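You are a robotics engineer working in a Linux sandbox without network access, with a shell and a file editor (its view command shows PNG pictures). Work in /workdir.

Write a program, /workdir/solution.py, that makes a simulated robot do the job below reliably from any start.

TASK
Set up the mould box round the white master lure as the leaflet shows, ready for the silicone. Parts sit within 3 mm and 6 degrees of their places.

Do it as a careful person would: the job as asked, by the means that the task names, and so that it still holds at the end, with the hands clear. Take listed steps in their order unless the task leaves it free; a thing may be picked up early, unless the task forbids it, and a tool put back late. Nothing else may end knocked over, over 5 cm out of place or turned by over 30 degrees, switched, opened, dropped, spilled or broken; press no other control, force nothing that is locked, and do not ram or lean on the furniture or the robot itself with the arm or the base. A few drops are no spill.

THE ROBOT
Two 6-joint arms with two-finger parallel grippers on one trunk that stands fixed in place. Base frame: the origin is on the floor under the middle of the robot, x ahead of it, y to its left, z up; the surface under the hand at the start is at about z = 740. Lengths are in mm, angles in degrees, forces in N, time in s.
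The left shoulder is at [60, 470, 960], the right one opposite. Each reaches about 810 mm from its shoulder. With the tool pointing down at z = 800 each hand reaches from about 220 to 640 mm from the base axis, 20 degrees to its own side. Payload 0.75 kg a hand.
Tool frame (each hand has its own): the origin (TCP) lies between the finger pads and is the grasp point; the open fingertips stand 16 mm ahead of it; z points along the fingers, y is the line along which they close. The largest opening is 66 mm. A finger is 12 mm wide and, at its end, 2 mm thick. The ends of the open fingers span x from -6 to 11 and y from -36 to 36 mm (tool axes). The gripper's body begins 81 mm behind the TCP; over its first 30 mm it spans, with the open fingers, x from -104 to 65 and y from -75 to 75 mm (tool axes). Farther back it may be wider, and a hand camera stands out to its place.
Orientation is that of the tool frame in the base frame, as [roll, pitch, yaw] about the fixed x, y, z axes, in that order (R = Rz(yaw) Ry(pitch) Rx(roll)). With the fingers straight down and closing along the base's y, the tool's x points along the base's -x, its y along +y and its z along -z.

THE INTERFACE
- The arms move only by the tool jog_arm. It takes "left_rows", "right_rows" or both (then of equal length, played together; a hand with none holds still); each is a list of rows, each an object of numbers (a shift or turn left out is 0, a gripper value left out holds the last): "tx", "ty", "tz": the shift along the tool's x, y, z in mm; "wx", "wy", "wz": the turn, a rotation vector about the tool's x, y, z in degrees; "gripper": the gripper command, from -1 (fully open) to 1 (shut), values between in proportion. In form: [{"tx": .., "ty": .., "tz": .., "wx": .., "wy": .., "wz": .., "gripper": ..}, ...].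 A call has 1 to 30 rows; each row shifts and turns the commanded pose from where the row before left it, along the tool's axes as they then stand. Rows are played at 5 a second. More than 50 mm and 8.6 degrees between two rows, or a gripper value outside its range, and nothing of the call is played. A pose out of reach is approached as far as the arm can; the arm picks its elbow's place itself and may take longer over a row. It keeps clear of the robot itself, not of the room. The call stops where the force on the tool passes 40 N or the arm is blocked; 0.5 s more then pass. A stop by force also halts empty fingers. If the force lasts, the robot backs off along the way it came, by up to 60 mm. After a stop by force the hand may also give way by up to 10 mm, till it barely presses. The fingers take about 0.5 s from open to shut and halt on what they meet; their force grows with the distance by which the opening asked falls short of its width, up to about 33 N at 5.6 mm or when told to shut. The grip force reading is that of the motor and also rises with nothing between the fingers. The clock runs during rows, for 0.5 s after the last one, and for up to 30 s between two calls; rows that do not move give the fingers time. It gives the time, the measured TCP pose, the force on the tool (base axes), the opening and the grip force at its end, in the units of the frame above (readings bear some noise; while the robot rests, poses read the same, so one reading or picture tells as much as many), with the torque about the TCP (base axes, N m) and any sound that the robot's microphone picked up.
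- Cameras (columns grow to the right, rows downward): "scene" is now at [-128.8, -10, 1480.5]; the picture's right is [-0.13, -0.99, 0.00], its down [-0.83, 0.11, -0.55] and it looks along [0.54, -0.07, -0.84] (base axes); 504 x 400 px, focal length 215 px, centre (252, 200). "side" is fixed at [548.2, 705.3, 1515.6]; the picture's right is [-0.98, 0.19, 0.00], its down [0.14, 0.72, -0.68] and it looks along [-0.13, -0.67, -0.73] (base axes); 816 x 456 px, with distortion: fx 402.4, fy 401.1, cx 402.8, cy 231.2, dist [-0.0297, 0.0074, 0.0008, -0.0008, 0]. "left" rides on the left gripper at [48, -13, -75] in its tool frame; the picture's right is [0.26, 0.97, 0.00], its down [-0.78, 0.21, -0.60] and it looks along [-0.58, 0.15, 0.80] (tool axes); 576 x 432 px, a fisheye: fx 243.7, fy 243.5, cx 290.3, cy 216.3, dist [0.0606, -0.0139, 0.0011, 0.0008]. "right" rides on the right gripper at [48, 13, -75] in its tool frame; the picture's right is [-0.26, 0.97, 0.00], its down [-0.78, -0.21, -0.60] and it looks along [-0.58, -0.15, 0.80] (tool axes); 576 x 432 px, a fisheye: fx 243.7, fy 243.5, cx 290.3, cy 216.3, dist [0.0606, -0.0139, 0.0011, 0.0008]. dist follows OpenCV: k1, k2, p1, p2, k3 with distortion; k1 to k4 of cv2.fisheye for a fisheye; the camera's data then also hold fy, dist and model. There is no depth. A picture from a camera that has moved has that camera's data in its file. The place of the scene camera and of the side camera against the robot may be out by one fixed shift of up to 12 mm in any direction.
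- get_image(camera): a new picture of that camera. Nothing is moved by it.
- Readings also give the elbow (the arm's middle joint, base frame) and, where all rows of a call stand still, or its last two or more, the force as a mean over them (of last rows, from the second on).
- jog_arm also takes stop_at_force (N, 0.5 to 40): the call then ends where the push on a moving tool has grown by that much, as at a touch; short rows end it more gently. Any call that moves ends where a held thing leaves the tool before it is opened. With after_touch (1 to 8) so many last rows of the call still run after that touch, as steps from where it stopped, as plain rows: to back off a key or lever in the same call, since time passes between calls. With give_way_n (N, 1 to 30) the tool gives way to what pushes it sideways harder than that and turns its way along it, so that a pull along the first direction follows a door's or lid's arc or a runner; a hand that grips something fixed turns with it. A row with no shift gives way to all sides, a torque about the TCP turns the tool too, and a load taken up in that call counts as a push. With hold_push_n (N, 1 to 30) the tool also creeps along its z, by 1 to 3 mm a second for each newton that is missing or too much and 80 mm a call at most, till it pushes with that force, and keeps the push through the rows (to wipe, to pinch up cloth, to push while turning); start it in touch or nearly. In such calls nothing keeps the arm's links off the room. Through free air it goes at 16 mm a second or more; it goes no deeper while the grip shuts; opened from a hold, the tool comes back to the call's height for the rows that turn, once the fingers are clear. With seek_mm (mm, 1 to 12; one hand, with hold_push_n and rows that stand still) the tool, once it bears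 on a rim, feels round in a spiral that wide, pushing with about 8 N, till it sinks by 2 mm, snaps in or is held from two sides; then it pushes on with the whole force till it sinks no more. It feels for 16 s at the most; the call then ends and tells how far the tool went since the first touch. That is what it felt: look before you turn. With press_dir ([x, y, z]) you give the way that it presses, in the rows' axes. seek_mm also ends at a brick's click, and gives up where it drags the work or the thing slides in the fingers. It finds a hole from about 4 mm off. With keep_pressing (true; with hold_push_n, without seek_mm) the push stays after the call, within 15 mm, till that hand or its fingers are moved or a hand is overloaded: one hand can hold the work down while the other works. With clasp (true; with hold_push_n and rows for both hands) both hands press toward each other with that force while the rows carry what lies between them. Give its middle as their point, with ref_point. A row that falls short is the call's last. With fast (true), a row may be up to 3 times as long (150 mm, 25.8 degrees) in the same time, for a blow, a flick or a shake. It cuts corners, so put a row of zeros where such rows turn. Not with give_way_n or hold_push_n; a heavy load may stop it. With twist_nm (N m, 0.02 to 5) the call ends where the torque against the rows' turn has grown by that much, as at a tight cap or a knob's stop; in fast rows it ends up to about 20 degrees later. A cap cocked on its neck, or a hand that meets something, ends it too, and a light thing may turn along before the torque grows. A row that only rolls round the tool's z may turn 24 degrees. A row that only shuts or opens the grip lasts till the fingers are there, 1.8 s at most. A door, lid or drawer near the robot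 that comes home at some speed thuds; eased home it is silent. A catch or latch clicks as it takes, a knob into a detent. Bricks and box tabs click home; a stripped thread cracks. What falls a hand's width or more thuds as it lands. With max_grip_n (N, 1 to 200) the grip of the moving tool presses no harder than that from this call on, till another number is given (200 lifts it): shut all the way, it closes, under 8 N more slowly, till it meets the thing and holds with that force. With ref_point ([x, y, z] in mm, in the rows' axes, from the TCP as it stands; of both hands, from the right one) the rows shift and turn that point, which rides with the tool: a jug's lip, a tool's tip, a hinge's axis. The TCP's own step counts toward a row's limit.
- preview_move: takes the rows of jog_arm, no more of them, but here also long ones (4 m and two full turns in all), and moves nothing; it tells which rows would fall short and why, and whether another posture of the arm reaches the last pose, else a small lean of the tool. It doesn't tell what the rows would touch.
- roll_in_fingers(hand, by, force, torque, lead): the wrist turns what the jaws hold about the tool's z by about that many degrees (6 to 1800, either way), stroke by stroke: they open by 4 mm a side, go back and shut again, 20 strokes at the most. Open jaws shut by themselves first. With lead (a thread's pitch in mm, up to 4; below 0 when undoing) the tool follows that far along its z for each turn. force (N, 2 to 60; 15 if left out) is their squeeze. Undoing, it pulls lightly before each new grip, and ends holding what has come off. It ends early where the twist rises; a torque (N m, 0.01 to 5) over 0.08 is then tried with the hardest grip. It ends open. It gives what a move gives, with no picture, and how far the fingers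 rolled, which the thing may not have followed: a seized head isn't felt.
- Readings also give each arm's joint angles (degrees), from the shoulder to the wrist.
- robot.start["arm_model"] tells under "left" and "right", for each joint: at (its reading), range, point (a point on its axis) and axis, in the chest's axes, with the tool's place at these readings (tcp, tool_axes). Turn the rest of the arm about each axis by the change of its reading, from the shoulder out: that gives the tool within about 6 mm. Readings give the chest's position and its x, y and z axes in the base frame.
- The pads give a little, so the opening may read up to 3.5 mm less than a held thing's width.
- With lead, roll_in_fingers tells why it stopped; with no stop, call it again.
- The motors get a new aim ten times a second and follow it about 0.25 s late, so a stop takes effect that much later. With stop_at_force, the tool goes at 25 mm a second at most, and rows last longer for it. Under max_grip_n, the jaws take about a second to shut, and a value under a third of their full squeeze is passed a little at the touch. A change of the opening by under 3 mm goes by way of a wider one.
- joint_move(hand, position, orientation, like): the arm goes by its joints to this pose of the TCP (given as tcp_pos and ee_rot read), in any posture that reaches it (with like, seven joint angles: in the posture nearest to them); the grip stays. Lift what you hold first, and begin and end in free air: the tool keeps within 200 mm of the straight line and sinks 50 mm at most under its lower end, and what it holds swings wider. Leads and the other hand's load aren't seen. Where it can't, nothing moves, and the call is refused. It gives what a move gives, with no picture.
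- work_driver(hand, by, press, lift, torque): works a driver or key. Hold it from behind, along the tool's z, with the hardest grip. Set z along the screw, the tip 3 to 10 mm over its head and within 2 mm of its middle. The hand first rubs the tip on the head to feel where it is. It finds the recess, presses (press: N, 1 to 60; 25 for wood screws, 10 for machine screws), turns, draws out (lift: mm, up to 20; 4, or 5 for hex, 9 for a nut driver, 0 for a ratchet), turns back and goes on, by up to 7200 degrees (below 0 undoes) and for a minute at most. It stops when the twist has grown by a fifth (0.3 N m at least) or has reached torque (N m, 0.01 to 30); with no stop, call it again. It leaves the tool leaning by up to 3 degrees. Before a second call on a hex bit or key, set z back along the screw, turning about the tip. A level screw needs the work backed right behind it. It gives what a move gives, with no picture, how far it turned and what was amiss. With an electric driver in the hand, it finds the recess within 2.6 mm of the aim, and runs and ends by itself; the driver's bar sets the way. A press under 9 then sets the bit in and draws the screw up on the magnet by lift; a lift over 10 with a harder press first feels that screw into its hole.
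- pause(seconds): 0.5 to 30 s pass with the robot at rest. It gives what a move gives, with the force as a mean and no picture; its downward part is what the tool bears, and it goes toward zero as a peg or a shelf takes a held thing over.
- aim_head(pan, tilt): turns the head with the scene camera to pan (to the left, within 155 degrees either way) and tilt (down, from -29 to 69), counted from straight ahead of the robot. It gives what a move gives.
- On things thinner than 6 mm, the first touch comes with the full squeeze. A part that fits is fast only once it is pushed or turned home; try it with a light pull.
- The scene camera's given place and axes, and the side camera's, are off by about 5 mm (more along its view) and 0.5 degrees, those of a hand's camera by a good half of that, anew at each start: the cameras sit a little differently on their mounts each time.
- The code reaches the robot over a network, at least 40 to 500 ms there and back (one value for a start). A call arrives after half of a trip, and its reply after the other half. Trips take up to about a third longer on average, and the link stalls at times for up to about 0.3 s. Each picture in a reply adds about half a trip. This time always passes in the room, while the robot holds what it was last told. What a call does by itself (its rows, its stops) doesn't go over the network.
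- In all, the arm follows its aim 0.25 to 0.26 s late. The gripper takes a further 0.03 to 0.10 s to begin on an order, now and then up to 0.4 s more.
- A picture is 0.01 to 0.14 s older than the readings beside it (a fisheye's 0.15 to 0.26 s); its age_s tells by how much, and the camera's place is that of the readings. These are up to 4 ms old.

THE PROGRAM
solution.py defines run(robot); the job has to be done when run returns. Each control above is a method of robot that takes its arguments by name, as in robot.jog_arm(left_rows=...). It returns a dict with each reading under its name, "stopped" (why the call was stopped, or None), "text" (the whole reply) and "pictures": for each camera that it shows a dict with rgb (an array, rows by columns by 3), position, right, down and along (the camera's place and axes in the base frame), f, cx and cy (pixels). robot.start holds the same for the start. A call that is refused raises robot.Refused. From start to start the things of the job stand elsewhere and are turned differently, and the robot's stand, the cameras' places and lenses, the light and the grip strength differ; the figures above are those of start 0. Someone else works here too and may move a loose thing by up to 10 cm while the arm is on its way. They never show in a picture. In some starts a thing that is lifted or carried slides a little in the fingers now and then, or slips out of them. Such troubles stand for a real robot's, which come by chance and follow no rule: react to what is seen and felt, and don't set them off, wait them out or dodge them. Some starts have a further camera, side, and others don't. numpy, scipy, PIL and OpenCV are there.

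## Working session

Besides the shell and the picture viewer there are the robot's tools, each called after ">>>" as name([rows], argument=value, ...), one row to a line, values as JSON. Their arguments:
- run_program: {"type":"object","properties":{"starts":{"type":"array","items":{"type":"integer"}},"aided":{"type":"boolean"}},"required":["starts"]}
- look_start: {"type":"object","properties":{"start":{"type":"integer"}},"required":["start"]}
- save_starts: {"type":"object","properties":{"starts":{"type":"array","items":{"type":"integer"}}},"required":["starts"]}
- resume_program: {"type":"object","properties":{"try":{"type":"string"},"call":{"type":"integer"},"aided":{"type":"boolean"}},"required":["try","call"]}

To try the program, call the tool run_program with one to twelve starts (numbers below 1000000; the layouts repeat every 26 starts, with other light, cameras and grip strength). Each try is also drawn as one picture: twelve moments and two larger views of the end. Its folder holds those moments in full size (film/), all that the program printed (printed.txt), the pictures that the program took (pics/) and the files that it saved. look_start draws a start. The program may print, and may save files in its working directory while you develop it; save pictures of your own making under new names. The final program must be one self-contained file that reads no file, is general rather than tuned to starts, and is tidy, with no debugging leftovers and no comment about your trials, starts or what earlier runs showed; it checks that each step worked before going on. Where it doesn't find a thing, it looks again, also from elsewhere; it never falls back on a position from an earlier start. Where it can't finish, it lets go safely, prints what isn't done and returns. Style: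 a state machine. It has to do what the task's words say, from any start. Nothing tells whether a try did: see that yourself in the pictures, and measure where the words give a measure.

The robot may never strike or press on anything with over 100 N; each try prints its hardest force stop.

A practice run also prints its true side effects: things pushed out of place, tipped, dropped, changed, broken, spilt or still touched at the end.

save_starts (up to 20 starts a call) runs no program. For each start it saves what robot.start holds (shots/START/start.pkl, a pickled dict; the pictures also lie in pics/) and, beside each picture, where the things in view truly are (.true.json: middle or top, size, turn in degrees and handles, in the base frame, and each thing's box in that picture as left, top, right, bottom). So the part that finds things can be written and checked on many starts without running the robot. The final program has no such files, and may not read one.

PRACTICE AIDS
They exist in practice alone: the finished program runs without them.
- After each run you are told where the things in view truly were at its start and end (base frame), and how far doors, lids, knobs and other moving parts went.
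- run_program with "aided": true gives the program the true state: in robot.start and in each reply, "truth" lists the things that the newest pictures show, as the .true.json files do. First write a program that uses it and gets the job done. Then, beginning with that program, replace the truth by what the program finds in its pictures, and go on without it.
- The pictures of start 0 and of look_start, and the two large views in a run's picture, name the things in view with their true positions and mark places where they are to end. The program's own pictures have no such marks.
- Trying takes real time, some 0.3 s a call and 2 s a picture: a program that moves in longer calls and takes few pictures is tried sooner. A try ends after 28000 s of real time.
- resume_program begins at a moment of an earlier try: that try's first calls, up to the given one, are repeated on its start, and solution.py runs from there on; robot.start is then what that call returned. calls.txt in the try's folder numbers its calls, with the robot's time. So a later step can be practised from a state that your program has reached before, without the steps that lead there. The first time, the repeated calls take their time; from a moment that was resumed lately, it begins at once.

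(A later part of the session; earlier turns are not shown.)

```bash
cd /workdir; cat parts/60_planner.py
```

```text
# ---------------------------------------------------------------- planning

CRUISE = 835.
EXTRA_LEG = 5.
TAKING, LEAVING = (16, 10, 6), (10, 7, 4.5)


class Stop(collections.namedtuple('Stop', 'arm pose grip askew width opening')):
    """A part's pose with the grip on it and the step by which the open fingers are askew to that."""

    @property
    def tool(self):
        return self.pose @ self.grip @ at_tip(self.askew)


def drawn_back(arm, tools):
    """The two poses by which a hand leaves a meeting with the other: back along its fingers, then off to its own side."""
    back = tools @ shift(0, 0, -RISE)
    return back, shift(0, -80 * HANDS[arm.hand], 0) @ back


def awkwardness(arm, tools, slack=0.):
    q, room = arm.joints_for(tools), from_robot(tools)
    allowed = np.all([room > 3] + [np.abs(q - refused).max(-1) > 10 for refused in arm.refused], 0)
    return np.where(allowed, strain(q, slack) + 3 * ramp(-room, -20, -3), np.inf)


def posture_costs(arm, kind, tools, widths, floor):
    """What speaks against each tool pose, apart from the things round it."""
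    low = np.array([(x, s * y, z, r) for s in (1, -1) for x, y, z, r in (
        (-1.2, 2, 16, 0), (9, 2, 16, 0), (17.5, 30, -51, 10), (-27, 9, -57, 0))] + [(50, 0, -88, 18), (-88, 0, -108, 18)])
    above = (tools[..., 2, :3] @ low[:, :3].T + tools[..., 2, 3:] - low[:, 3]).min(-1) - np.abs(tools[..., 2, 1]) * widths / 2 - floor
    lean = np.degrees(np.arccos(np.clip(-tools[..., 2, 2], -1, 1)))
    lifted = [shift(0, 0, kind.rise) @ tools @ at_tip(np.r_[0, 0, 0, 0, -pitch, 0]) for pitch in {0, kind.pitch}]
    awkward = np.max([awkwardness(arm, tools)] + [awkwardness(arm, over, 5) for over in lifted], 0)
    return np.where(above > -.6, awkward + (lean / 40) ** 2, np.inf)


def grazing_costs(arm, tools):
    """A camera that looks along the table tells badly how far off the seat is."""
    return 8 * ramp(tools[..., 2, :3] @ unit(TIP - arm.mount[:3, 3]), -.65, -.25)


def elbow_room(obstacles, arm, tool, width, margins):
    """The best opening with which to come down to, or go up from, a grip, and the cost of its tightness."""
    way = [shift(0, 0, z) @ tool for z in (0, 6, 14, 28, RISE)]
    body = obstacles.from_body(arm.hand, way[::2])
    if body < 3:
        return width, np.inf
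    closed, options = obstacles.from_fingers(way[:1], width), []
    for margin in margins:
        opening = min(FULLY_OPEN, width + margin)
        room = min(closed, obstacles.from_fingers(way, opening))
        options.append(((max(4 - room, 0) / 2.2) ** 2 + (margins[0] - margin) / 8 if room > -.7 else np.inf, opening))
        if room >= min(4, closed):
            break
    cost, opening = min(options)
    return opening, cost + (max(14 - body, 0) / 7) ** 2


class Station:
    """Poses at which a part may be taken or left, with the cost of each arm, symmetry and grip there."""

    def __init__(self, kind, poses, arms, obstacles, margins, held=None, skews=None, drop=0):
        self.kind, self.poses, self.arms, self.obstacles, self.margins = kind, np.array(poses), arms, obstacles, margins
        self.lift = shift(0, 0, drop + kind.drop * (margins is LEAVING))
        self.grips, self.widths, self.grip_costs = (
            (kind.grips, kind.widths, kind.grip_costs) if held is None else (held.grip[None], np.array([held.width]), 0))
        self.skews = np.zeros((len(poses), 3)) if skews is None else np.array(skews)
        holds = kind.symmetries[:, None] @ self.grips @ shift(TIP)
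        self.costs = np.zeros((len(arms), len(poses), *holds.shape[:2]), np.float32)
        for some in (slice(first, first + 40) for first in range(0, len(poses), 40)):
            floors = (self.poses[some, 2, :3] @ kind.cloud.T + self.poses[some, 2, 3:]).min(1)[:, None, None]
            tips = self.lift @ self.poses[some, None, None] @ holds
            tips[..., :3, :3] = np.array([rot(w) for w in self.skews[some]])[:, None, None] @ tips[..., :3, :3]
            for a, arm in enumerate(arms):
                self.costs[a, some] = (posture_costs(arm, kind, tips @ shift(-TIP), self.widths, floors)
                                       + grazing_costs(arm, tips) * (margins is LEAVING))
        self.costs += (norm(self.skews, axis=1) / 7 + 3 * self.skews.any(1))[:, None, None]
        self.best, self.stops = self.costs.min(2), {}

    def stop(self, a, k, g):
        """The stop for these choices; None if it had yet to be checked for room, which may have changed its cost."""
        s = self.costs[a, k, :, g].argmin()
        if (a, k, s, g) in self.stops:
            return self.stops[a, k, s, g]
        T, skew = self.poses[k] @ self.kind.symmetries[s], np.radians(norm(self.skews[k]))
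        width = self.widths[g] / np.cos(skew) + 10 * np.tan(skew)
        stop = Stop(self.arms[a], T, self.grips[g], np.r_[0, 0, 0, self.skews[k] @ (T @ self.grips[g])[:3, :3]], self.widths[g], None)
        opening, cost = elbow_room(self.obstacles, stop.arm, self.lift @ stop.tool, width, self.margins)
        self.stops[a, k, s, g] = stop._replace(opening=opening)
        self.costs[a, k, s, g] += cost if opening > width + 3 else np.inf
        self.best[a, k, g] = self.costs[a, k, :, g].min()
        return None

    def cheapest(self):
        while self.best.size and np.isfinite(self.best.min()):
            found = self.stop(*np.unravel_index((self.best + self.grip_costs).argmin(), self.best.shape))
            if found:
                return found
        return None

    def options(self, arm):
        """The cost and the best stop for each grip that the arm can use here."""
        a, found = self.arms.index(arm), []
        for g, grip_cost in enumerate(self.grip_costs):
            stop = None
            while not stop and np.isfinite(self.best[a, :, g].min()):
                stop = self.stop(a, self.best[a, :, g].argmin(), g)
            found += [(self.best[a, :, g].min() + grip_cost, stop)] * bool(stop)
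        return found


def taking_station(scene, arms, part, but=()):
    kind, lying = part.kind, abs(part.pose[2, 2]) < .5
    skews = [Z * skew for skew in kind.skews if lying or kind.name != 'post' or abs(skew) < 20]
    length = part.pose[:3, np.ptp(kind.cloud, axis=0).argmax()]
    skews += [length * roll for roll in kind.rolls[1:] if abs(length[2]) < .7]
    station = Station(kind, [part.pose] * len(skews), arms, Obstacles(scene.things([part, *but])), TAKING, skews=skews)
    station.grip_costs = kind.grip_costs + sum(1.5 * kind.grips_like(grip) for grip in scene.failed_grips[kind][1:])
    return station


def free_spots(scene, part, count=1200):
    """Poses on bare, level ground in which the part stands upright, or rests as it does now, or lies if it is a peg on its head."""
    kind, ground, found = part.kind, Obstacles(scene.things([part])), []
    now = kind.levelled(part.pose[:3, :3])
    for R in [np.eye(3)] + [now] * int(now[2, 2] < .5) + [ry(90)] * int(now[2, 2] < -.5 and kind.name == 'peg'):
        cloud = kind.cloud @ R.T
        foot = np.vstack([cloud[:, :2] + 14 * unit(cloud[:, :2]), cloud[::3, :2], cloud[::3, :2] / 2, (0, 0)])
        xy = np.r_[RNG.uniform((260, -200), (600, 200), (3 * count, 2)), RNG.uniform((260, -520), (660, 460), (2 * count, 2))]
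        spots = np.array([pose(rz(RNG.uniform(0, 360)), (x, y, 0)) for x, y in RNG.permutation(xy)])
        points = (foot @ spots[:, :2, :2].transpose(0, 2, 1) + spots[:, None, :2, 3]).reshape(-1, 2)
        floors = ground.floor(points).reshape(len(spots), -1)
        level = (np.ptp(floors, axis=1) < .5) & np.isin(floors[:, 0].round(), (TABLE, BOARD))
        for other in (other for other in scene.parts if other is not part):
            at = np.einsum('nij,ni->nj', spots[:, :2, :2], other.pose[:2, 3] - spots[:, :2, 3])
            level &= (np.abs(at) > np.abs(cloud[:, :2]).max(0) + 24).any(1)
        spots[:, 2, 3] = floors[:, 0] - cloud[:, 2].min()
        found += list(spots[level][:max(150, 2 * count * 105 // (len(kind.symmetries) * len(kind.grips)))] @ pose(R))
    return found


def cheapest_chain(start, seat, spots=None):
    """The cost and the stops of the best way to the seat, by up to two spots where the part is set down between."""
    grip_costs = start.grip_costs
    while True:
        held, rested = [start.best.min(1) + grip_costs], []
        for _ in range(2 if spots and len(spots.poses) else 0):
            rested.append((held[-1][:, None] + spots.best).min((0, 2)) + EXTRA_LEG)
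            held.append((rested[-1][:, None] + spots.best).min(1) + grip_costs)
        totals = np.array(held) + seat.best.min(1)
        if not np.isfinite(totals.min()):
            return np.inf, []
        legs, a, g = np.unravel_index(totals.argmin(), totals.shape)
        chain = [(seat, a, seat.best[a, :, g].argmin(), g)]
        for leg in reversed(range(legs)):
            k = (rested[leg] + spots.best[a, :, g]).argmin()
            chain.append((spots, a, k, g))
            a, g = np.unravel_index((held[leg] + spots.best[:, k]).argmin(), held[leg].shape)
            chain.append((spots, a, k, g))
        chain.append((start, a, start.best[a, :, g].argmin(), g))
        stops = [station.stop(a, k, g) for station, a, k, g in reversed(chain)]
        if all(stops):
            return totals.min(), stops


def pairing_costs(kind, gives, takes):
    """The cost of each grip of one hand with each symmetry and grip of the other; infinite where the hands would meet."""
    def balls(stops, symmetries):
        sets = [(stop.grip, hand_balls(stop.width + 12)) for _, stop in stops]
        return np.array([[apply(S @ grip, b[:, :3]) for grip, b in sets] for S in symmetries], np.float32)

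    radii, theirs = hand_balls(0)[:, 3], balls(takes, kind.symmetries)
    room = np.array([(cdist(theirs.reshape(-1, 3), own) - radii).min(1).reshape(theirs.shape[:3]) - radii
                     for own in balls(gives, [np.eye(4)])[0]]).min(3)
    costs = np.array([cost for cost, _ in gives])[:, None, None] + [cost for cost, _ in takes]
    return np.where(room > 3, costs + 2 * ramp(-room, -20, -3), np.inf)


def passing_room(grips):
    """How far each hand's body stays from the other hand while it comes or goes along its fingers."""
    return min(Obstacles([(HAND_BODY, grips[other]), *finger_poses(grips[other], 20)]).from_body(
        arm.hand, [grips[arm] @ shift(0, 0, -back) for back in (RISE / 3, RISE * 2 / 3, RISE)]) for arm, other in itertools.permutations(grips))


def meeting_poses(grips, count=300):
    """Poses in the air for a part with the left and the right hand on it, each wrist toward its own side."""
    left, right = (apply(grip, (0, 0, -WRIST_TO_TCP)) for grip in grips)
    across = unit(left - right)
    up = unit(np.cross(np.cross(across, left + right), across))
    R = Rotation.from_rotvec(RNG.normal(size=(count, 3)) * (20, 25, 25), degrees=True).as_matrix()
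    poses = np.tile(np.eye(4), (count, 1, 1))
    poses[:, :3, :3] = R @ np.array([np.cross(across, up), across, up])
    poses[:, :3, 3] = RNG.uniform((330, -100, 860), (500, 100, 980), (count, 3))
    return poses


def plan_hand_over(scene, part, gives, taker, seat):
    """How the part is best passed to the other hand: the cost, the giver's choice, and both hands' stops in the air."""
    kind, giver = part.kind, gives[0][1].arm
    takes = seat.options(taker)
    if not takes and seat.options(giver):
        relays = [(cost, Stop(taker, None, grip, None, width, None)) for cost, grip, width in zip(kind.grip_costs, kind.grips, kind.widths)]
        takes = [(cost + EXTRA_LEG, stop) for cost, (_, stop) in zip(pairing_costs(kind, relays, seat.options(giver)).min((1, 2)), relays)]
    best, obstacles = (np.inf, None, None, None), Obstacles(scene.things([part]))
    costs = pairing_costs(kind, gives, takes) if takes else np.zeros(0)
    for flat in np.argsort(costs, axis=None)[:1500]:
        i, s, j = np.unravel_index(flat, costs.shape)
        if not costs[i, s, j] < best[0] - 1:
            break
        give, take, S = gives[i][1], takes[j][1], kind.symmetries[s]
        grips = {giver: give.grip, taker: S @ take.grip}
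        if passing_room(grips) < 6:
            continue
        poses = meeting_poses([grips[arm] for arm in seat.arms])
        awkward = sum(awkwardness(arm, tools) / 3 for arm, grip in grips.items() for tools in (poses @ grip, *drawn_back(arm, poses @ grip)))
        awkward[(poses[:, 2, :3] @ kind.cloud.T).min(1) + poses[:, 2, 3] < CRUISE] = np.inf
        T, cost = poses[awkward.argmin()], costs[i, s, j] + awkward.min()
        if cost < best[0] and min(obstacles.from_body(arm.hand, [T @ grip]) for arm, grip in grips.items()) > 20:
            best = cost, give, *(Stop(arm, at, stop.grip, np.zeros(6), stop.width, min(FULLY_OPEN, stop.width + 14))
                                 for arm, at, stop in ((giver, T, give), (taker, T @ S, take)))
    return best


Errand = collections.namedtuple('Errand', 'part place take spot passed')


def plan_detour(scene, arms, part, place, start, seat, limit):
    """A way for a part that no hand takes straight to its seat at less than the limit: by the table or from hand to hand."""
    if not part.kind.wall:
        spots = Station(part.kind, free_spots(scene, part), arms, start.obstacles, TAKING[:2])
        stops = cheapest_chain(start, seat, spots)[1]
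        if stops:
            return Errand(part, place, stops[0], stops[1].pose if len(stops) > 2 else None, False)
    ways = [plan_hand_over(scene, part, start.options(giver), taker, seat) for giver, taker in (arms, arms[::-1]) if start.options(giver)]
    cost, take, _, _ = min(ways, key=lambda way: way[0], default=(np.inf,) * 4)
    return Errand(part, place, take, None, True) if cost + EXTRA_LEG < limit else None


def plan(scene, arms, parts, places):
    """Shares out the parts among the places; gives the errand to do first."""
    starts = [taking_station(scene, arms, part) for part in parts]
    around = Obstacles(scene.things(parts if len(parts) == 1 else ()))
    seats = [Station(place.kind, scene.seats(place), arms, around, LEAVING) for place in places]
    chains = [[cheapest_chain(start, seat) for seat in seats] for start in starts]
    costs = np.array([[min(cost, 2 * EXTRA_LEG + 4) for cost, _ in row] for row in chains])
    for i, j in sorted(zip(*linear_sum_assignment(costs)), key=lambda pair: -costs[pair]):
        cost, stops = chains[i][j]
        errand = cost > EXTRA_LEG + 1 and plan_detour(scene, arms, parts[i], places[j], starts[i], seats[j], cost)
        if errand or stops:
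            return errand or Errand(parts[i], places[j], stops[0], None, False)
    return None


def plan_clearing(scene, arms, part):
    """A loose neighbour that keeps the hands from a part, with the errand that takes it well out of the way."""
    loose = sorted((other for other in scene.parts if not other.place), key=lambda other: norm(other.pose[:3, 3] - part.pose[:3, 3]))
    for other in loose[1:4] * (not taking_station(scene, arms, part).cheapest()):
        if taking_station(scene, arms, part, [other]).cheapest():
            busy = np.array([thing.pose[:3, 3] for thing in scene.parts])
            spots = sorted(free_spots(scene, other), key=lambda T: -norm(busy - T[:3, 3], axis=1).min())
            start = taking_station(scene, arms, other)
            stops = cheapest_chain(start, Station(other.kind, spots[:len(spots) // 3], arms, start.obstacles, TAKING[:2]))[1]
            if stops:
                return Errand(other, None, stops[0], stops[1].pose, False)
    return None


def carried_points(arm):
    tips = [TIP + (x, y, 0) for x in (-5, 5) for y in (-35, 35)]
    return np.vstack([tips, apply(arm.hold, arm.part.kind.cloud)]) if arm.part else np.array(tips)


def raised(arm, q, height):
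    """The posture straight above q in which all that the hand carries is at least so high."""
    T = arm.tool_at(q)
    lift = height - apply(T, carried_points(arm))[:, 2].min()
    if lift < 3:
        return q
    q = arm.joints_for(shift(0, 0, lift) @ T)
    stretch = max(24 - q[2], 0)
    return np.clip(q + stretch * np.array([0, -.5, 1, 0, -.5, 0]), (-170, -90, 0, -170, 14, -172), (170, 90, 160, 170, 112, 172))


def way_room(obstacles, arm, postures):
    """The least distance from anything that the hand keeps on its way through the postures."""
    tools = [arm.tool_at(a + (b - a) * share) for a, b in zip(postures, postures[1:])
             for share in np.linspace(0, 1, 2 + int(np.abs(b - a).max() / 2.5))]
    carried = obstacles.distance(np.vstack([apply(T, carried_points(arm)) for T in tools])).min()
    return min(carried, obstacles.from_fingers(tools, arm.opening), obstacles.from_body(arm.hand, tools), from_robot(np.array(tools)).min() + 18)


def route(things, arm, goal):
    """Joint waypoints that lead over all the things to the goal."""
    obstacles, ways = Obstacles(things), []
    ends = min(way_room(obstacles, arm, [q, q]) for q in (arm.joints, goal))
    far = norm(arm.tool_at(goal)[:3, 3] - arm.tool[:3, 3]) > 40 or np.abs(goal - arm.joints).max() > 12
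    for detour, height in itertools.product((0, .5, 1), (0, CRUISE, CRUISE + 40, CRUISE + 90)[int(far):]):
        first, last = raised(arm, arm.joints, height), raised(arm, goal, height)
        middle = raised(arm, (first + last) / 2 * (1 - detour) + detour * np.r_[(first + last)[0] / 2, arm.home[1:3], (first + last)[3:] / 2], height)
        way = [first, *[middle] * (detour > 0), last, last, goal]
        room = way_room(obstacles, arm, [arm.joints] + way)
        crossing = way_room(obstacles, arm, way[:-1])
        if room > min(8, ends - 1.5) and crossing > (18 if far else min(8, ends - 1.5)):
            return way
        ways.append((min(room + 8, crossing), way))
    room, way = max(ways, key=lambda option: option[0])
    if room < 4:
        raise Setback('there is no clear way for the arm')
    return way


def viewpoint(scene, arms, points, distances, but=(), eye=None, count=3000):
    """The arm and tool pose that show the most of the points, from the nearest or else from the given eye."""
    options = []
    for arm in arms:
        leans = Rotation.from_rotvec(RNG.normal(size=(count, 3)) * (20, 20, 0), degrees=True)
        tools = np.tile(np.eye(4), (count, 1, 1))
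        tools[:, :3, :3] = (leans * Rotation.from_rotvec(RNG.uniform(-180, 180, (count, 1)) * Z, degrees=True)).as_matrix() @ DOWN
        ahead = np.c_[np.full(count, 30), np.zeros(count), RNG.uniform(*distances, count) - 75]
        aimed = RNG.choice(points, count) - np.einsum('nij,nj->ni', tools[:, :3, :3], ahead)
        tools[:, :3, 3] = aimed if eye is None else eye - tools[:, :3, :3] @ arm.mount[:3, 3]
        costs = awkwardness(arm, tools)
        options += [(arm, tools[i], costs[i]) for i in np.flatnonzero(costs < 2)[:120]]

    def gain(option, blockers=()):
        arm, tool, cost = option
        view = arm.imagine(tool)
        near = np.minimum(1.2 * distances[0] / norm(points - view.eye, axis=1), 1) ** 2
        return (view.sees(points, blockers, 2) * near).sum() / (1 + .15 * cost)

    obstacles = Obstacles(scene.things())
    clear = (o for o in sorted(options, key=gain, reverse=True)
             if min(obstacles.from_fingers([o[1]], FULLY_OPEN), obstacles.from_body(o[0].hand, [o[1]])) > 20)
    best = max(itertools.islice(clear, 12), key=lambda o: gain(o, scene.things(but)), default=None)
    return best and best[:2]
```

```bash
cd /workdir; cat parts/57_finder.py; cat tmp/sv.py; cat parts/90_dev.py
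```

```text
# ---------------------------------------------------------------- finding things

def table_tint(views):
    """The colour that a camera gives to the grey table."""
    points = np.array(list(itertools.product(range(300, 700, 12), range(-600, 460, 12), [TABLE])))
    tints = []
    for view in views:
        seen = view.colours(view.project(points[view.sees(points, grow=4)])[None])[0]
        seen = seen[seen[:, 2] > np.percentile(seen[:, 2], 90) - .35]
        tints.append(np.median(seen[seen[:, 1] < np.percentile(seen[:, 1], 30) + .06], 0))
    return np.median(tints, 0)


def blurred(image, millimetres):
    return cv2.GaussianBlur(image, (0, 0), millimetres / Overhead.PITCH)


def paleness(red, yellow, light):
    around = cv2.morphologyEx(blurred(light, 2), cv2.MORPH_OPEN, np.ones((35, 35), np.uint8))
    return ramp(light - around, .06, .25) * ramp(-yellow, -.16, -.08)


def glint(red, yellow, light):
    detail = np.abs(light - blurred(light, 3))
    return ramp(blurred(detail * ramp(-yellow, -.3, -.15), 3), .01, .09)


STAINS = {
    'plate': lambda red, yellow, light: ramp(-red - yellow, .02, .14) * ramp(-light, 0, .3) * ramp(red - yellow, -.2, -.1),
    'wood': lambda red, yellow, light: ramp(yellow, .08, .17) * ramp(red, .04, .1),
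    'bed': lambda red, yellow, light: ramp(yellow - red, .22, .36) * ramp(-red, .1, .2),
    'wedge': lambda red, yellow, light: ramp(red - .8 * yellow, .28, .5),
    'peg': lambda red, yellow, light: ramp(yellow - 1.5 * red, .1, .28) * ramp(yellow, .3, .55) * ramp(red, -.05, .05),
    'wall': lambda red, yellow, light: ramp(red, .3, .42) * ramp(yellow - .6 * red, -.05, .08) * ramp(red - .55 * yellow, 0, .1),
    'print': lambda red, yellow, light: ramp(np.abs(light - blurred(light, 18)), .04, .16),
    'lure': paleness, 'post': glint}


class Overhead:
    """Views laid flat on a level plane, leaving out where they show the given things."""

    PITCH = 1.5

    def __init__(self, views, low, high, z, things=()):
        xs, ys = (np.arange(a, b, self.PITCH) for a, b in zip(low, high))
        self.points = np.stack(np.meshgrid(xs, ys, [z], indexing='ij'), -1)[:, :, 0]
        self.layers, coarse = [], self.points[1::3, 1::3]
        for view in views:
            sight = coarse - view.eye
            ground = view.eye + sight * (view.eye[2] - TABLE - 1) / (view.eye[2] - z)
            seen = view.sees(ground.reshape(-1, 3), things, 3).reshape(coarse.shape[:2])
            weight = seen * (view.eye[2] - z) / norm(sight, axis=-1) ** 3 * 1e5
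            if weight.max() > .3:
                pixels = cv2.resize(view.project(coarse), None, fx=3, fy=3)[:len(xs), :len(ys)]
                weight = cv2.resize(weight, None, fx=3, fy=3)[:len(xs), :len(ys)]
                self.layers.append(((view.colours(pixels) - view.arm.tint).astype(np.float32), weight.astype(np.float32) ** 2))
        self.points = self.points[:3 * coarse.shape[0], :3 * coarse.shape[1]]

    def stain(self, name):
        """How much each spot looks like the named stuff, the nearer views counting more."""
        total, weights = np.zeros((2, *self.points.shape[:2]), np.float32)
        for colours, weight in self.layers:
            total += weight * STAINS[name](*np.moveaxis(colours, -1, 0))
            weights += weight
        return total / (weights + .02)

    def peaks(self, name, outline, yaws, count, least, allowed=1):
        """The places and turns at which an outline best takes in the stain."""
        stain, size = self.stain(name), int(norm(outline, axis=1).max() / self.PITCH) + 10
        merit, best_yaw = np.zeros((2, *stain.shape), np.float32)
        for yaw in yaws:
            inside = np.zeros((2 * size + 1, 2 * size + 1), np.float32)
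            cv2.fillPoly(inside, [np.round(outline @ rz(yaw)[1::-1, :2].T / self.PITCH + size).astype(np.int32)], 1)
            around = cv2.dilate(inside, np.ones((15, 15), np.uint8)) - inside
            fit = cv2.filter2D(stain, -1, inside / inside.sum() - .5 * around / around.sum(), borderType=cv2.BORDER_CONSTANT) * allowed
            best_yaw[fit > merit], merit = yaw, np.maximum(fit, merit)
        found = []
        while len(found) < count and merit.max() > least:
            at = np.unravel_index(merit.argmax(), merit.shape)
            found.append(Match(pose(rz(best_yaw[at]), self.points[at]), score=merit[at]))
            near = np.abs(apply(inv(found[-1].pose), self.points)[..., :2]) < 1.3 * np.abs(outline).max(0) + 5
            merit[near.all(-1)] = 0
        return found


WORKSPACE = np.array([(225., -720), (870, 560)])


def rough_landmarks(views):
    """First guesses at the plate and the two boards."""
    overhead = Overhead(views, (270, -650), (720, 500), BOARD + 5)
    plates = overhead.peaks('plate', rectangle(135, 60), range(0, 180, 5), 1, .05)
    boards = overhead.peaks('wood', rectangle(145, 120), range(-40, 41, 4), 2, .3)
    if len(plates) + len(boards) < 3:
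        raise Setback('the plate and the two boards were not all seen')
    walls = overhead.stain('wall')
    boards.sort(key=lambda board: walls[norm(overhead.points - board.pose[:3, 3], axis=-1) < 120].mean())
    return {name: pose(peak.pose[:3, :3], (*peak.pose[:2, 3], z)) for name, peak, z in zip(
        LANDMARKS, plates + boards, (TABLE + PLATE_TOP, BOARD, BOARD))}


def nearest_views(views, point, count, blockers=()):
    seeing = [view for view in views if view.sees((point + np.r_[np.eye(3), -np.eye(3)] * 6), blockers).mean() > .6]
    return sorted(seeing, key=lambda view: norm(view.eye - point))[:count]


def merit(match):
    return match.score * match.count / (match.count + 15)


def best_match(shape, guesses, views, sigmas, blockers=(), finalists=3):
    """Fits a shape from each guess roughly, and the most promising of them exactly."""
    rough = [search(shape, T, views, upright_spread(T, sigmas), blockers, (1, .4), 400) for T in guesses]
    best = sorted(rough, key=lambda m: -m.score)[:finalists]
    return max((locate(shape, m.pose, views, upright_spread(m.pose, np.array(sigmas) * .5), blockers) for m in best), key=merit)


def find_surroundings(scene, views):
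    """Adds the table with the wall at its right end, and the leaflet that stands behind the plate."""
    blockers = scene.things(['room', 'leaflet'])
    corners = [shift(x, y, TABLE) for x in range(220, 400, 50) for y in range(-770, -580, 50)]
    scene.fixtures['room'] = ROOM, best_match(ROOM, corners, views, (20, 20, 0, 0, 0, .7), blockers).pose
    behind = scene.pose_of('plate')[:2, 3] + np.array([(80, -450), (450, 450)])
    for peak in Overhead(views, *behind, BOARD, blockers).peaks('print', rectangle(50, LEAFLET_HALF), range(-24, 25, 4), 1, .02):
        feet = [shift(0, 0, TABLE - BOARD) @ peak.pose @ shift(x, y, 0) for x in (-90, -70, -50) for y in (-25, 25)]
        facing = sorted(views, key=lambda view: -Edges(view, LEAFLET, feet[2]).count)[:6]
        scene.fixtures['leaflet'] = LEAFLET, best_match(LEAFLET, feet, facing, (10, 20, 0, 0, 0, 4), blockers, 4).pose


def find_plate(scene, views):
    """Looks for the plate all over the table."""
    for peak in Overhead(views, *WORKSPACE, BOARD + 10).peaks('plate', rectangle(135, 60), range(0, 180, 5), 1, .03):
        guesses = [pose(peak.pose[:3, :3] @ R, (*peak.pose[:2, 3], TABLE + PLATE_TOP)) for R in turns(2)]
        T = min(guesses, key=lambda T: angle(T[:3, 0], scene.pose_of('plate')[:3, 0]))
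        scene.move('plate', best_match(PLATE, [T] * 4, views, (8, 8, 0, 0, 0, 3)).pose)


def follow_board(scene, name, view):
    """Brings a board and the parts on it up to date from a view; tells whether it was plainly seen."""
    shape, T = scene.fixtures[name]
    match = locate(shape, T, [view], upright_spread(T, (4, 4, .5, .2, .2, 1.5)), scene.things([name]), 3)
    plain = match.score > .5 and match.count > 60
    if plain:
        scene.move(name, T @ step(gap(T, match.pose) * FLAT))
    return plain


Look = collections.namedtuple('Look', 'stain height outline yaws attitudes fallen', defaults=[()])
HALF_TURN = range(0, 180, 6)
LOOKS = {'bed': [Look('bed', 18, rectangle(100, 29), HALF_TURN, turns(2))],
         'lure': [Look('lure', 12, circle(1) * (72, 17), HALF_TURN, turns(2), BELLY_UP)],
         'wedge': [Look('wedge', 12, circle(11), [0], turns(12),
                        [R @ KINDS['wedge'].levelled(rx(s * 90)) for R in turns(10) for s in (1, -1)])],
         'peg': [Look('peg', 13, circle(5), [0], turns(1) + [R @ ry(90) for R in turns(10)])],
         'post': [Look('post', 58, circle(12), [0], turns(16)[:4]), Look('post', 17, rectangle(31, 11), HALF_TURN, [ry(90)])],
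         'long wall': [Look('wall', 40, rectangle(97, 8), HALF_TURN, turns(1)), Look('wall', 8, rectangle(97, 25), HALF_TURN, [rx(90)])],
         'short wall': [Look('wall', 40, rectangle(26, 8), HALF_TURN, turns(1)), Look('wall', 8, rectangle(26, 25), HALF_TURN, [rx(90)])]}
LABEL = Shape([block((-141, -112), (-46, 46), (-9, 1))])


def rest_on(ground, kind, T):
    """The pose let down onto the ground and, where there is a step under it or beside it, also propped on that."""
    points = kind.cloud @ T[:3, :3].T
    xy = np.vstack([points[:, :2] + margin * unit(points[:, :2]) for margin in (-2, 8)])
    floors = np.maximum(ground.floor(xy + T[:2, 3]), TABLE)
    ways = [(np.eye(3), np.median(floors[:len(points)]))]
    if np.ptp(floors) > 1:
        uphill = unit((floors - floors.mean()) @ xy)
        slope = min(1.3 * np.ptp(floors) / np.ptp(points[:, :2] @ uphill), .55)
        ways.append((turn_onto(Z, np.r_[-slope * uphill, 1]), floors.min()))
    return [pose(R @ T[:3, :3], (*T[:2, 3], z - (points @ R[2]).min())) for R, z in ways]


def fit_resting(scene, kind, guesses, views, doubt):
    """The best fit of a part that rests near one of the guessed poses."""
    blockers = scene.things()
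    ground = Obstacles(blockers)
    rested = [way for T in guesses for way in rest_on(ground, kind, T)]
    views = nearest_views(views, rested[0][:3, 3] + 3 * Z, 4, blockers)
    if not views:
        return Match(guesses[0])
    turn, lean = min(12, 80 * doubt / kind.shape.radius), .5 if len(rested) == len(guesses) else 4
    T = best_match(kind.shape, rested, views, (doubt, doubt, min(lean, 2.5), lean, lean, turn), blockers).pose
    flat, *leaning = rest_on(ground, kind, pose(kind.levelled(T[:3, :3]), T[:3, 3]))
    lean = 2 if kind.name == 'lure' else .3
    match = locate(kind.shape, flat, views, upright_spread(flat, (2, 2, .6, lean, lean, 3)), blockers)
    tilted = [locate(kind.shape, T, views, upright_spread(T, (2, 2, 2, 5, 5, 3)), blockers) for T in [T, *leaning] * len(leaning)]
    return max([match] + [other for other in tilted if merit(other) > merit(match) + .05], key=merit)


def refit(scene, part, views, doubt):
    """A closer fit of a part that is already known; a lying post may also prove to lean on a corner."""
    kind, blockers = part.kind, scene.things([part])
    ground = Obstacles(blockers)
    level = rest_on(ground, kind, pose(kind.levelled(part.pose[:3, :3]), part.pose[:3, 3]))[0]
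    off = gap(part.pose, level)
    T = level if not part.on and norm(off[:3]) < 3.5 and norm(off[3:]) < 2 else part.pose
    lean = 2.5 if norm(off[3:]) > 2 or kind.name == 'lure' else .5
    sigmas = (doubt, doubt, .8, lean, lean, min(8, 60 * doubt / kind.shape.radius))
    near = locate(kind.shape, T, views, upright_spread(T, sigmas), blockers, 3)
    around = [shift(x, y, 0) @ near.pose for radius in (1.5, 3) for x, y in circle(radius * doubt, count=int(4 * radius))]
    rivals = [best_match(kind.shape, around, views, sigmas, blockers, 4)]
    if kind.name == 'post' and abs(T[2, 2]) < .5 and near.score < .7:
        rolled = [rest_on(ground, kind, level @ pose(rz(roll), along * Z))[0] for roll in (22, 45, 68) for along in (-5, 0, 5)]
        rivals += [locate(kind.shape, R, views, spread_about(R, R, (2, 2, 2.5, 2, 2, 5)), blockers, 3) for R in rolled]
    return max([near] + [rival for rival in rivals if merit(rival) > merit(near) + .05], key=merit)


def candidates(scene, kind, look, views, count, on_plate):
    """Where the pictures have a part's colour and outline, on the table or else on the plate."""
    if on_plate:
        corners = apply(scene.pose_of('plate'), PLATE.corners)[:, :2]
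        known = [(part.kind.shape, part.pose) for part in scene.parts if LOOKS[part.kind.name][0].stain == look.stain]
        overhead = Overhead(views, corners.min(0) - 60, corners.max(0) + 60, TABLE + 2 * PLATE_TOP + 6 + look.height, known)
        return overhead.peaks(look.stain, look.outline, look.yaws, count, .08)
    known = scene.things(['room', *LANDMARKS] + [part for part in scene.parts if part.kind.wall and look.stain == 'post'])
    if look.stain in ('lure', 'post'):
        known += [scene.fixtures['plate']] + [(LABEL, scene.pose_of(name)) for name in ('parts board', 'walls board')]
    overhead = Overhead(views, *WORKSPACE, TABLE + look.height, known)
    floors = Obstacles([scene.fixtures['room']]).floor(overhead.points.reshape(-1, 3))
    on_table = (floors.round() == TABLE).reshape(overhead.points.shape[:2]).astype(np.uint8)
    return overhead.peaks(look.stain, look.outline, look.yaws, count, .08, cv2.erode(on_table, np.ones((9, 9), np.uint8)))


def find_parts(scene, kind, views, count, on_plate=(False,)):
    """Matches for up to so many parts of a kind that the scene does not hold yet, the best first."""
    matches = []
    for look, where in itertools.product(LOOKS[kind.name], on_plate):
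        for peak in candidates(scene, kind, look, views, count + 2, where):
            for attitudes, trust in ((look.attitudes, 1), (look.fallen, 1 if kind in scene.dropped else .8)):
                if attitudes:
                    matches.append(fit_resting(scene, kind, [peak.pose @ pose(R) for R in attitudes], views, 4))
                    matches[-1].score *= trust * min(1, .5 + 1.5 * peak.score)
    found, known = [], [(kind.shape, part.pose) for part in scene.parts if part.kind is kind]
    for match in sorted(matches, key=lambda m: -m.score):
        taken = known + [(kind.shape, other.pose) for other in found]
        if match.score > .42 and not (taken and Obstacles(taken).distance(apply(match.pose, kind.cloud * .6)).min() < 0):
            found.append(match)
    return found[:count]


def relocate(scene, part, views, doubt):
    """A closer fit of a known part; where that is poor, the part is sought afresh round its place, in any attitude."""
    match = refit(scene, part, views, doubt)
    if match.score < .7:
        rest = copy.copy(scene)
        rest.parts = [other for other in scene.parts if other is not part]
        for other in find_parts(rest, part.kind, views, 2, (False, True)):
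            if norm(other.pose[:3, 3] - part.pose[:3, 3]) < 60 and merit(other) > merit(match) + .08:
                if part.kind.name == 'peg' and other.pose[:3, 2] @ part.pose[:3, 2] < 0:
                    other.pose = other.pose @ pose(rx(180))
                part.tumbled = part.tumbled or other.pose[2, 2] < .5
                return other
    return match


def brass_agrees(T, view, bed, blockers):
    """Whether a view shows brass at the head of a peg that stands at T, and none on the green bed round it."""
    def colours(points):
        return (view.colours(view.project(points)[None])[0] - view.arm.tint).T

    grid = np.array([(x, y, 0) for x, y in itertools.product(range(-20, 21), repeat=2) if np.hypot(x, y) < 20])
    head, ground = apply(T, grid[::5] / 6.5 + 10 * Z), apply(T, grid - 1.6 * Z)
    on_bed = (np.abs(apply(inv(bed), ground)[:, :2]) < (90, 27)).all(1)
    red, yellow, _ = colours(ground)
    beside = ramp(red, -.15, -.05) * ramp(yellow, .25, .45) * on_bed * view.sees(ground, [*blockers, (PEG, T)], 1.5)
    green = ramp(-colours(head)[0], .02, .12) * view.sees(head, blockers, .5)
    return green.mean() < .4 and beside.sum() < 18


def chamfer_evidence(T, view):
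    """From a view down on a peg: above zero if its end face is the small one within the chamfer, below zero if it is the plain one."""
    radii, middles = np.arange(.5, 4.1, .1), np.array(list(itertools.product(np.arange(-1.6, 1.7, .2), repeat=2)))
    rings = middles[:, None, None] + radii[:, None, None] * circle(1, count=32)
    pixels = view.project(apply(T, np.insert(rings, 2, 10.6, -1)))
    tone = sample(view.tone, pixels.reshape(len(middles), -1, 2)).reshape(*rings.shape[:3], 3)
    outward = np.abs(tone[:, 4:] - tone[:, :-4]).mean(-1) / .4
    around = np.abs(np.roll(tone, 1, 2) - np.roll(tone, -1, 2)).mean(-1)[:, 2:-2] / (np.pi / 8)
    roundest = (outward * radii[2:-2, None] - around).sum((1, 2)).argmax()
    inner, outer = np.interp((2.2, 3.3), radii[2:-2], np.median(outward[roundest], 1))
    return inner - .3 * outer


"""replays the survey of a run from its logged views: sv.py RUN..."""
from ev import *
class Fake:
    def __init__(s,start): s.start=start; s.Refused=Setback
NAMES=dict(bed='parting bed',lure='master lure',wedge='sprue wedge',peg='brass key peg',post='grooved corner post')
def load_run(run):
    s=int(run.split('start')[1]); st=pickle.load(open(f'/workdir/shots/{s%26}/start.pkl','rb')); job=Job(Fake(st)); ev=events(run)
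    k=[i for i,e in enumerate(ev) if e[0]=='scene'][0]; V=[mkview(e) for e in ev[:k] if e[0]=='view']
    for a,v in zip(job.arms,(V[0],V[6])): a.told_mount=v.mount.copy(); a.mount=v.mount.copy()
    for v in V: v.arm=job.arms[v.arm.hand=='right']; v.arm.place_view(v)
    T={}
    for v in V:
        for t in v.truth: T[t['name'],tuple(t['centre'])]=t
    return job,V,list(T.values())
def replay(run,parts=True,log=False):
    job,V,T=load_run(run); queue=list(V); nothing=lambda *a,**k:True
    for a in job.arms: a.settle=a.follow=nothing; a.look=lambda:(lambda v:v.arm.place_view(v))(queue.pop(0))
    class Out(Exception): pass
    job.look_at=lambda *a,**k:(lambda v:v.arm.place_view(v))(queue.pop(0) if queue else V[-1])
    import lib
    if log:
        add=Calibration.add
        def add2(s,view,name,match): 
            d=gap(s.pose_of(name),match.pose); add(s,view,name,match); print('  p%d'%view.n,view.arm.hand,name,'%.2f/%d'%(match.score,match.count),d,s.values[15*s.arms.index(view.arm):][:6])
        Calibration.add=add2
    fp=lib.find_parts
    if not parts: lib.find_parts=lambda *a,**k:[]
    job.survey(); lib.find_parts=fp
    return job,V,T
def report(job,T):
    P=job.scene.pose_of('plate'); t=[t for t in T if 'plate' in t['name']][0]; yaw=wrap(2*(heading(P[:,0])-t['yaw']))/2
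    A=pose(rz(heading(P[:,0])-yaw),t['centre'])@inv(pose(P[:3,:3],(*P[:2,3],751))); out=['plate %s %.1f'%((P[:2,3]-t['centre'][:2]).round(),yaw)]
    for k,name in NAMES.items():
        left=[t for t in T if t['name']==name]; w=[]
        for p in job.scene.parts_of(KINDS[k]):
            at=(A@p.pose)[:3,3]; t=min(left,key=lambda t:norm(at-t['centre']),default=None)
            if t and norm(at-t['centre'])<20:
                left.remove(t); e=norm(at-t['centre']); tl=angle(p.pose[:3,2],Z); dy=wrap(heading((A@p.pose)[:,0])-t['yaw'])
                if e>6 or abs(tl-t['tilt'])>7 or (k in('bed','lure','wedge') and abs(dy)>8): w.append('(e%.0f t%.0f/%d y%.0f)'%(e,tl,t['tilt'],dy))
            else: w.append('FALSE@%d,%d'%tuple(at[:2]))
        w+=['MISS%s/%d'%(t['centre'],t['tilt']) for t in left]
        if w: out.append(k+' '+' '.join(w))
    return ' | '.join(out)
if __name__=='__main__':
    for run in [a for a in sys.argv[1:] if 'start' in a]:
        t0=time.time(); job,V,T=replay(run,'noparts' not in sys.argv,'log' in sys.argv); C=job.calibration
        r=np.array([norm(gap(C.pose_of(n),a.tool_at(q)@seen)[:3]) for a,q,n,seen,w in C.sightings])
        print(run,'%.0fs'%(time.time()-t0),len(V),'views',len(C.sightings),'res %.1f %.1f'%(np.median(r),r.max()),report(job,T)[:None if 'noparts' not in sys.argv else 24],flush=True)


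# ================================================================ DEV ONLY
import resource, pickle, time, os, sys, traceback
np.set_printoptions(suppress=True, linewidth=220, precision=1, floatmode='fixed')
DEV = dict(limit=1500, skip=())
_LOG, _EV, _S = open('log.txt', 'w', buffering=1), [], dict(clock=0, truth=[], calls=0, pics=0, job=None, t0=time.time())
_NAMES = {'parting bed': 'bed', 'master lure': 'lure', 'sprue wedge': 'wedge', 'brass key peg': 'peg', 'grooved corner post': 'post',
          'long mould wall': 'long wall', 'short mould wall': 'short wall', 'mould plate': 'plate'}
_SH = {id(k.shape): n for n, k in KINDS.items()} | {id(s): n for n, s in LANDMARKS.items()} | {id(ROOM): 'room', id(LEAFLET): 'leaflet'}
def _note(*a): print('%6.1f c%d' % (_S['clock'], _S['calls']), *a, file=_LOG)
class _Stop(Exception): pass
class _Proxy:
    def __init__(s, r): s.r, s.start, s.Refused = r, r.start, r.Refused
    def __getattr__(s, n):
        def call(**k):
            if _S['clock'] > DEV['limit']: raise _Stop()
            r = getattr(s.r, n)(**k); _S['calls'] += 1; _S['clock'] = r.get('clock', _S['clock']); _S['truth'] = r.get('truth') or _S['truth']
            if n == 'get_image': _S['pics'] += 1
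            if r.get('stopped') or 'seek_mm' in k or 'short by' in r['text'] or 'heard' in r['text'] or 'sound' in r['text']:
                _note('   !', n, r.get('stopped'), ' / '.join(l for l in r['text'].split('\n') if not l.startswith(('left_', 'right_', 'chest', 'head', 'clock', 'truth')))[:420])
            _EV.append(('call', _S['calls'], n, {a: b for a, b in k.items() if 'rows' not in a}, {a: b for a, b in r.items() if a not in ('pictures', 'text', 'truth')}))
            return r
        return call
def _true(name, T):
    c = [t for t in _S['truth'] if _NAMES.get(t['name']) == name]
    return min(c, key=lambda t: norm(T[:3, 3] - t['centre'])) if c else None
def _rel(name, T):
    """truth of a part against its seat, in the true plate's frame"""
    t, p, P = _true(name, T), _true('plate', T), _S['job'].scene.fixtures['plate'][1]
    if not t or not p: return 'T?'
    return 'TRUE %s t%d' % (np.array(t['centre']) - p['centre'] - (T[:3, 3] - P[:3, 3]), t['tilt'])
_look = Arm.look
def _look2(s):
    v = _look(s); v.n = _S['pics']; v.call = _S['calls']
    _EV.append(('view', v.n, s.hand, v.joints, v.opening, v.pose.copy(), s.mount, s.tint, cv2.imencode('.jpg', v.rgb, [1, 96])[1], (v.focal, v.centre, v.dist), _S['truth'])); return v
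Arm.look = _look2
_locate = locate
def locate(shape, T, views, spread, blockers=(), tries=1):
    m = _locate(shape, T, views, spread, blockers, tries)
    if len(views) == 1 and hasattr(views[0], 'n'): name = 'assembly' if shape is _S.get('assembly') else _SH.get(id(shape)); _EV.append(('match', views[0].n, name, T, m.pose, m.score, m.count, views[0].pose.copy(), spread)); _S['m', name] = m
    return m
def _wrap(name, after):
    f = getattr(Job, name)
    def g(s, *a, **k):
        _S['job'] = s
        try: r = f(s, *a, **k)
        except Setback as e:
            if name.upper() in State.__members__: _note(name.upper(), 'SETBACK', e, 'p%d' % _S['pics'])
            raise
        after(s, r); return r
    setattr(Job, name, g)
def _sc(n): m = _S.get(('m', n)); return '%.2f/%d' % (m.score, m.count) if m else '-'
def _survey(s, r):
    _note('SURVEY', 'p%d' % _S['pics'], len(s.calibration.sightings), 'sightings', s.calibration.values[:30], 'real %.0f' % (time.time() - _S['t0']), os.cpu_count())
    for n, (_, T) in s.scene.fixtures.items(): _note('  ', n, T[:3, 3], '%.1f' % heading(T[:, 0]))
    _note('  ', *['%s %s t%.0f;' % (p.kind.name, p.pose[:3, 3].round().astype(int), angle(p.pose[:3, 2], Z)) for p in s.scene.parts])
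    _EV.append(('scene', {n: T for n, (_, T) in s.scene.fixtures.items()}, [(p.kind.name, p.pose) for p in s.scene.parts], s.calibration.values))
    s.scene.steps = [st for st in s.scene.steps if st[0].kind.name not in DEV['skip']]
def _stop(x): return '%s tilt%.0f%s o%.0f%s' % (x.arm.hand[0], angle(x.tool[:3, 2], -Z) * np.sign(-x.tool[2, 0]), ' SKEW%s' % x.askew[3:] if x.askew.any() else '', x.opening, apply(x.grip, TIP).round().astype(int))
def _choose(s, r):
    if r is State.APPROACH: _note('CHOOSE', s.part.kind.name, s.part.pose[:3, 3], '->', s.place and s.place.poses[0][:2, 3], _stop(s.take), 'SPOT %s' % s.spot[:3, 3] if s.spot is not None else '', 'PASS' * s.passed, 'cpu %.0f' % time.process_time())
def _hold(s): return gap(shift(TIP), s.arm.hold @ s.take.grip @ shift(TIP))
def _approach(s, r):
    t = _true(s.part.kind.name, s.part.pose); _note('APPROACH', r.name, 'p%d' % _S['pics'], _sc(s.part.kind.name), s.part.pose[:3, 3], t and t['centre'])
_wrap('survey', _survey); _wrap('choose', _choose); _wrap('approach', _approach)
_fit_hold = Job.fit_hold
def _fit_hold2(s, view, hold, sigmas, tries=2):
    m = _fit_hold(s, view, hold, sigmas, tries)
    if sigmas[:2] == (1, .5): _S['firm'], _S['slid'] = '%.2f/%d' % (m.score, m.count), ''
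    else: _S['slid'] = _S.get('slid', '') + '%.2f,' % m.score
    return m
Job.fit_hold = _fit_hold2
_check_hold = Job.check_hold
def _check_hold2(s, view):
    g = s.arm.gripped; _check_hold(s, view)
    _S['hold'] = 'hold %s %s %s%s o%.1f' % (_hold(s), _S['firm'], _S['slid'], ' SLID' * (g is not s.arm.gripped), s.arm.opening)
    if sys._getframe(1).f_code.co_name in ('sink', 'hand_over', 'set_down'): _note('    look p%d' % _S['pics'], _S['hold'], *([_now(s)] if sys._getframe(1).f_code.co_name == 'sink' else []))
Job.check_hold = _check_hold2
_wrap('grasp', lambda s, r: _note('GRASP', 'p%d' % _S['pics'], _S['hold'], 'F', s.arm.reply[s.arm.hand + '_grasp_force']))
def _seat(s): return s.scene.base_of(s.place) @ s.seat_pose
def _now(s): return '%s %s' % (gap(s.drift @ _seat(s), s.arm.tool @ s.arm.hold), _rel(s.part.kind.name, _seat(s)))
_wrap('hover', lambda s, r: _note('    hover', -s.offset(s.drift @ _seat(s))))
_wrap('sink', lambda s, r: _note('    sink ', -s.offset(s.drift @ _seat(s)), 'F', s.arm.reply[s.arm.hand + '_wrist_force']))
_wrap('observe_seat', lambda s, r: _note('  obs p%d' % _S['pics'], -s.offset(r), _sc('assembly'), _S['hold'], _rel(s.part.kind.name, _seat(s))))
for _n in ('search', 'seat', 'set_down', 'inspect', 'recover', 'finish', 'hand_over', 'align', 'examine'): _wrap(_n, lambda s, r, n=_n: n == 'seat' or _note(n.upper(), r and r.name, 'p%d' % _S['pics']))
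_wrap('carry', lambda s, r: r is State.SEAT or _note('CARRY', r.name, _stop(s.leave), s.leave.pose[:3, 3], _stop(s.take) if r is State.HAND_OVER else ''))
_wrap('check', lambda s, r: _note('CHECK', s.part.kind.name, r.name, 'p%d' % _S['pics'], _sc(s.part.kind.name), _rel(s.part.kind.name, s.part.pose)))
_assembly = Scene.assembly
def _assembly2(s):
    shape, parts = _assembly(s); _S['assembly'] = shape; return shape, parts
Scene.assembly = _assembly2
_judge = Job.judge
def _judge2(s, part, views):
    m, ok = _judge(s, part, views); off = misfit(part.kind, m.pose, part.pose)
    if not ok or sys._getframe(1).f_code.co_name == 'check': _note('  judge', part.kind.name, ok, '%.2f/%d' % (m.score, m.count), -off, np.array(foot_moves(part.kind, part.pose, off)), _sc('assembly'), _rel(part.kind.name, part.pose))
    return m, ok
Job.judge = _judge2
_slide = Job.slide
def _slide2(s, tool, **k):
    _slide(s, tool, **k); who = sys._getframe(1).f_code.co_name
    if who in ('tuck_in', 'feed_in'): _note('    ' + who[:4], gap(s.drift @ _seat(s), s.arm.tool @ s.arm.hold), 'F', s.arm.reply[s.arm.hand + '_wrist_force'], 'o', s.arm.opening, s.arm.reply[s.arm.hand + '_grasp_force'])
Job.slide = _slide2
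_follow = Arm.follow
def _follow2(s, waypoints, rest=1, free=True, **k):
    q0, sag, fr, s0 = s.joints, s.sag, s.friction, s.sense; r = _follow(s, waypoints, rest, free, **k)
    _EV.append(('follow', _S['calls'], s.hand, q0, waypoints[-1], s.aim, s.joints, s0, s.sense, sag, fr, free, r, sys._getframe(1).f_code.co_name)); return r
Arm.follow = _follow2
_ce = chamfer_evidence
def chamfer_evidence(T, view):
    e = _ce(T, view); _note('    chamfer p%d %.2f' % (view.n, e), 'a%.0f d%.0f' % (angle(view.eye - T[:3, 3], Z), norm(view.eye - T[:3, 3])), _rel('peg', T)); return e
def run(robot):
    try: Job(_Proxy(robot)).run()
    except _Stop: _note('TIME UP')
    except Exception: _note(traceback.format_exc()); print(traceback.format_exc()[-150:])
    finally:
        pickle.dump(_EV, open('ev.pkl', 'wb')); j = _S['job']
        print('placed', sum(p.part is not None for p in j.scene.places), 'clock', _S['clock'], 'real %.0f cpu %.0f' % (time.time() - _S['t0'], time.process_time()), 'pics', _S['pics'], 'MB', resource.getrusage(0).ru_maxrss // 1024)
```

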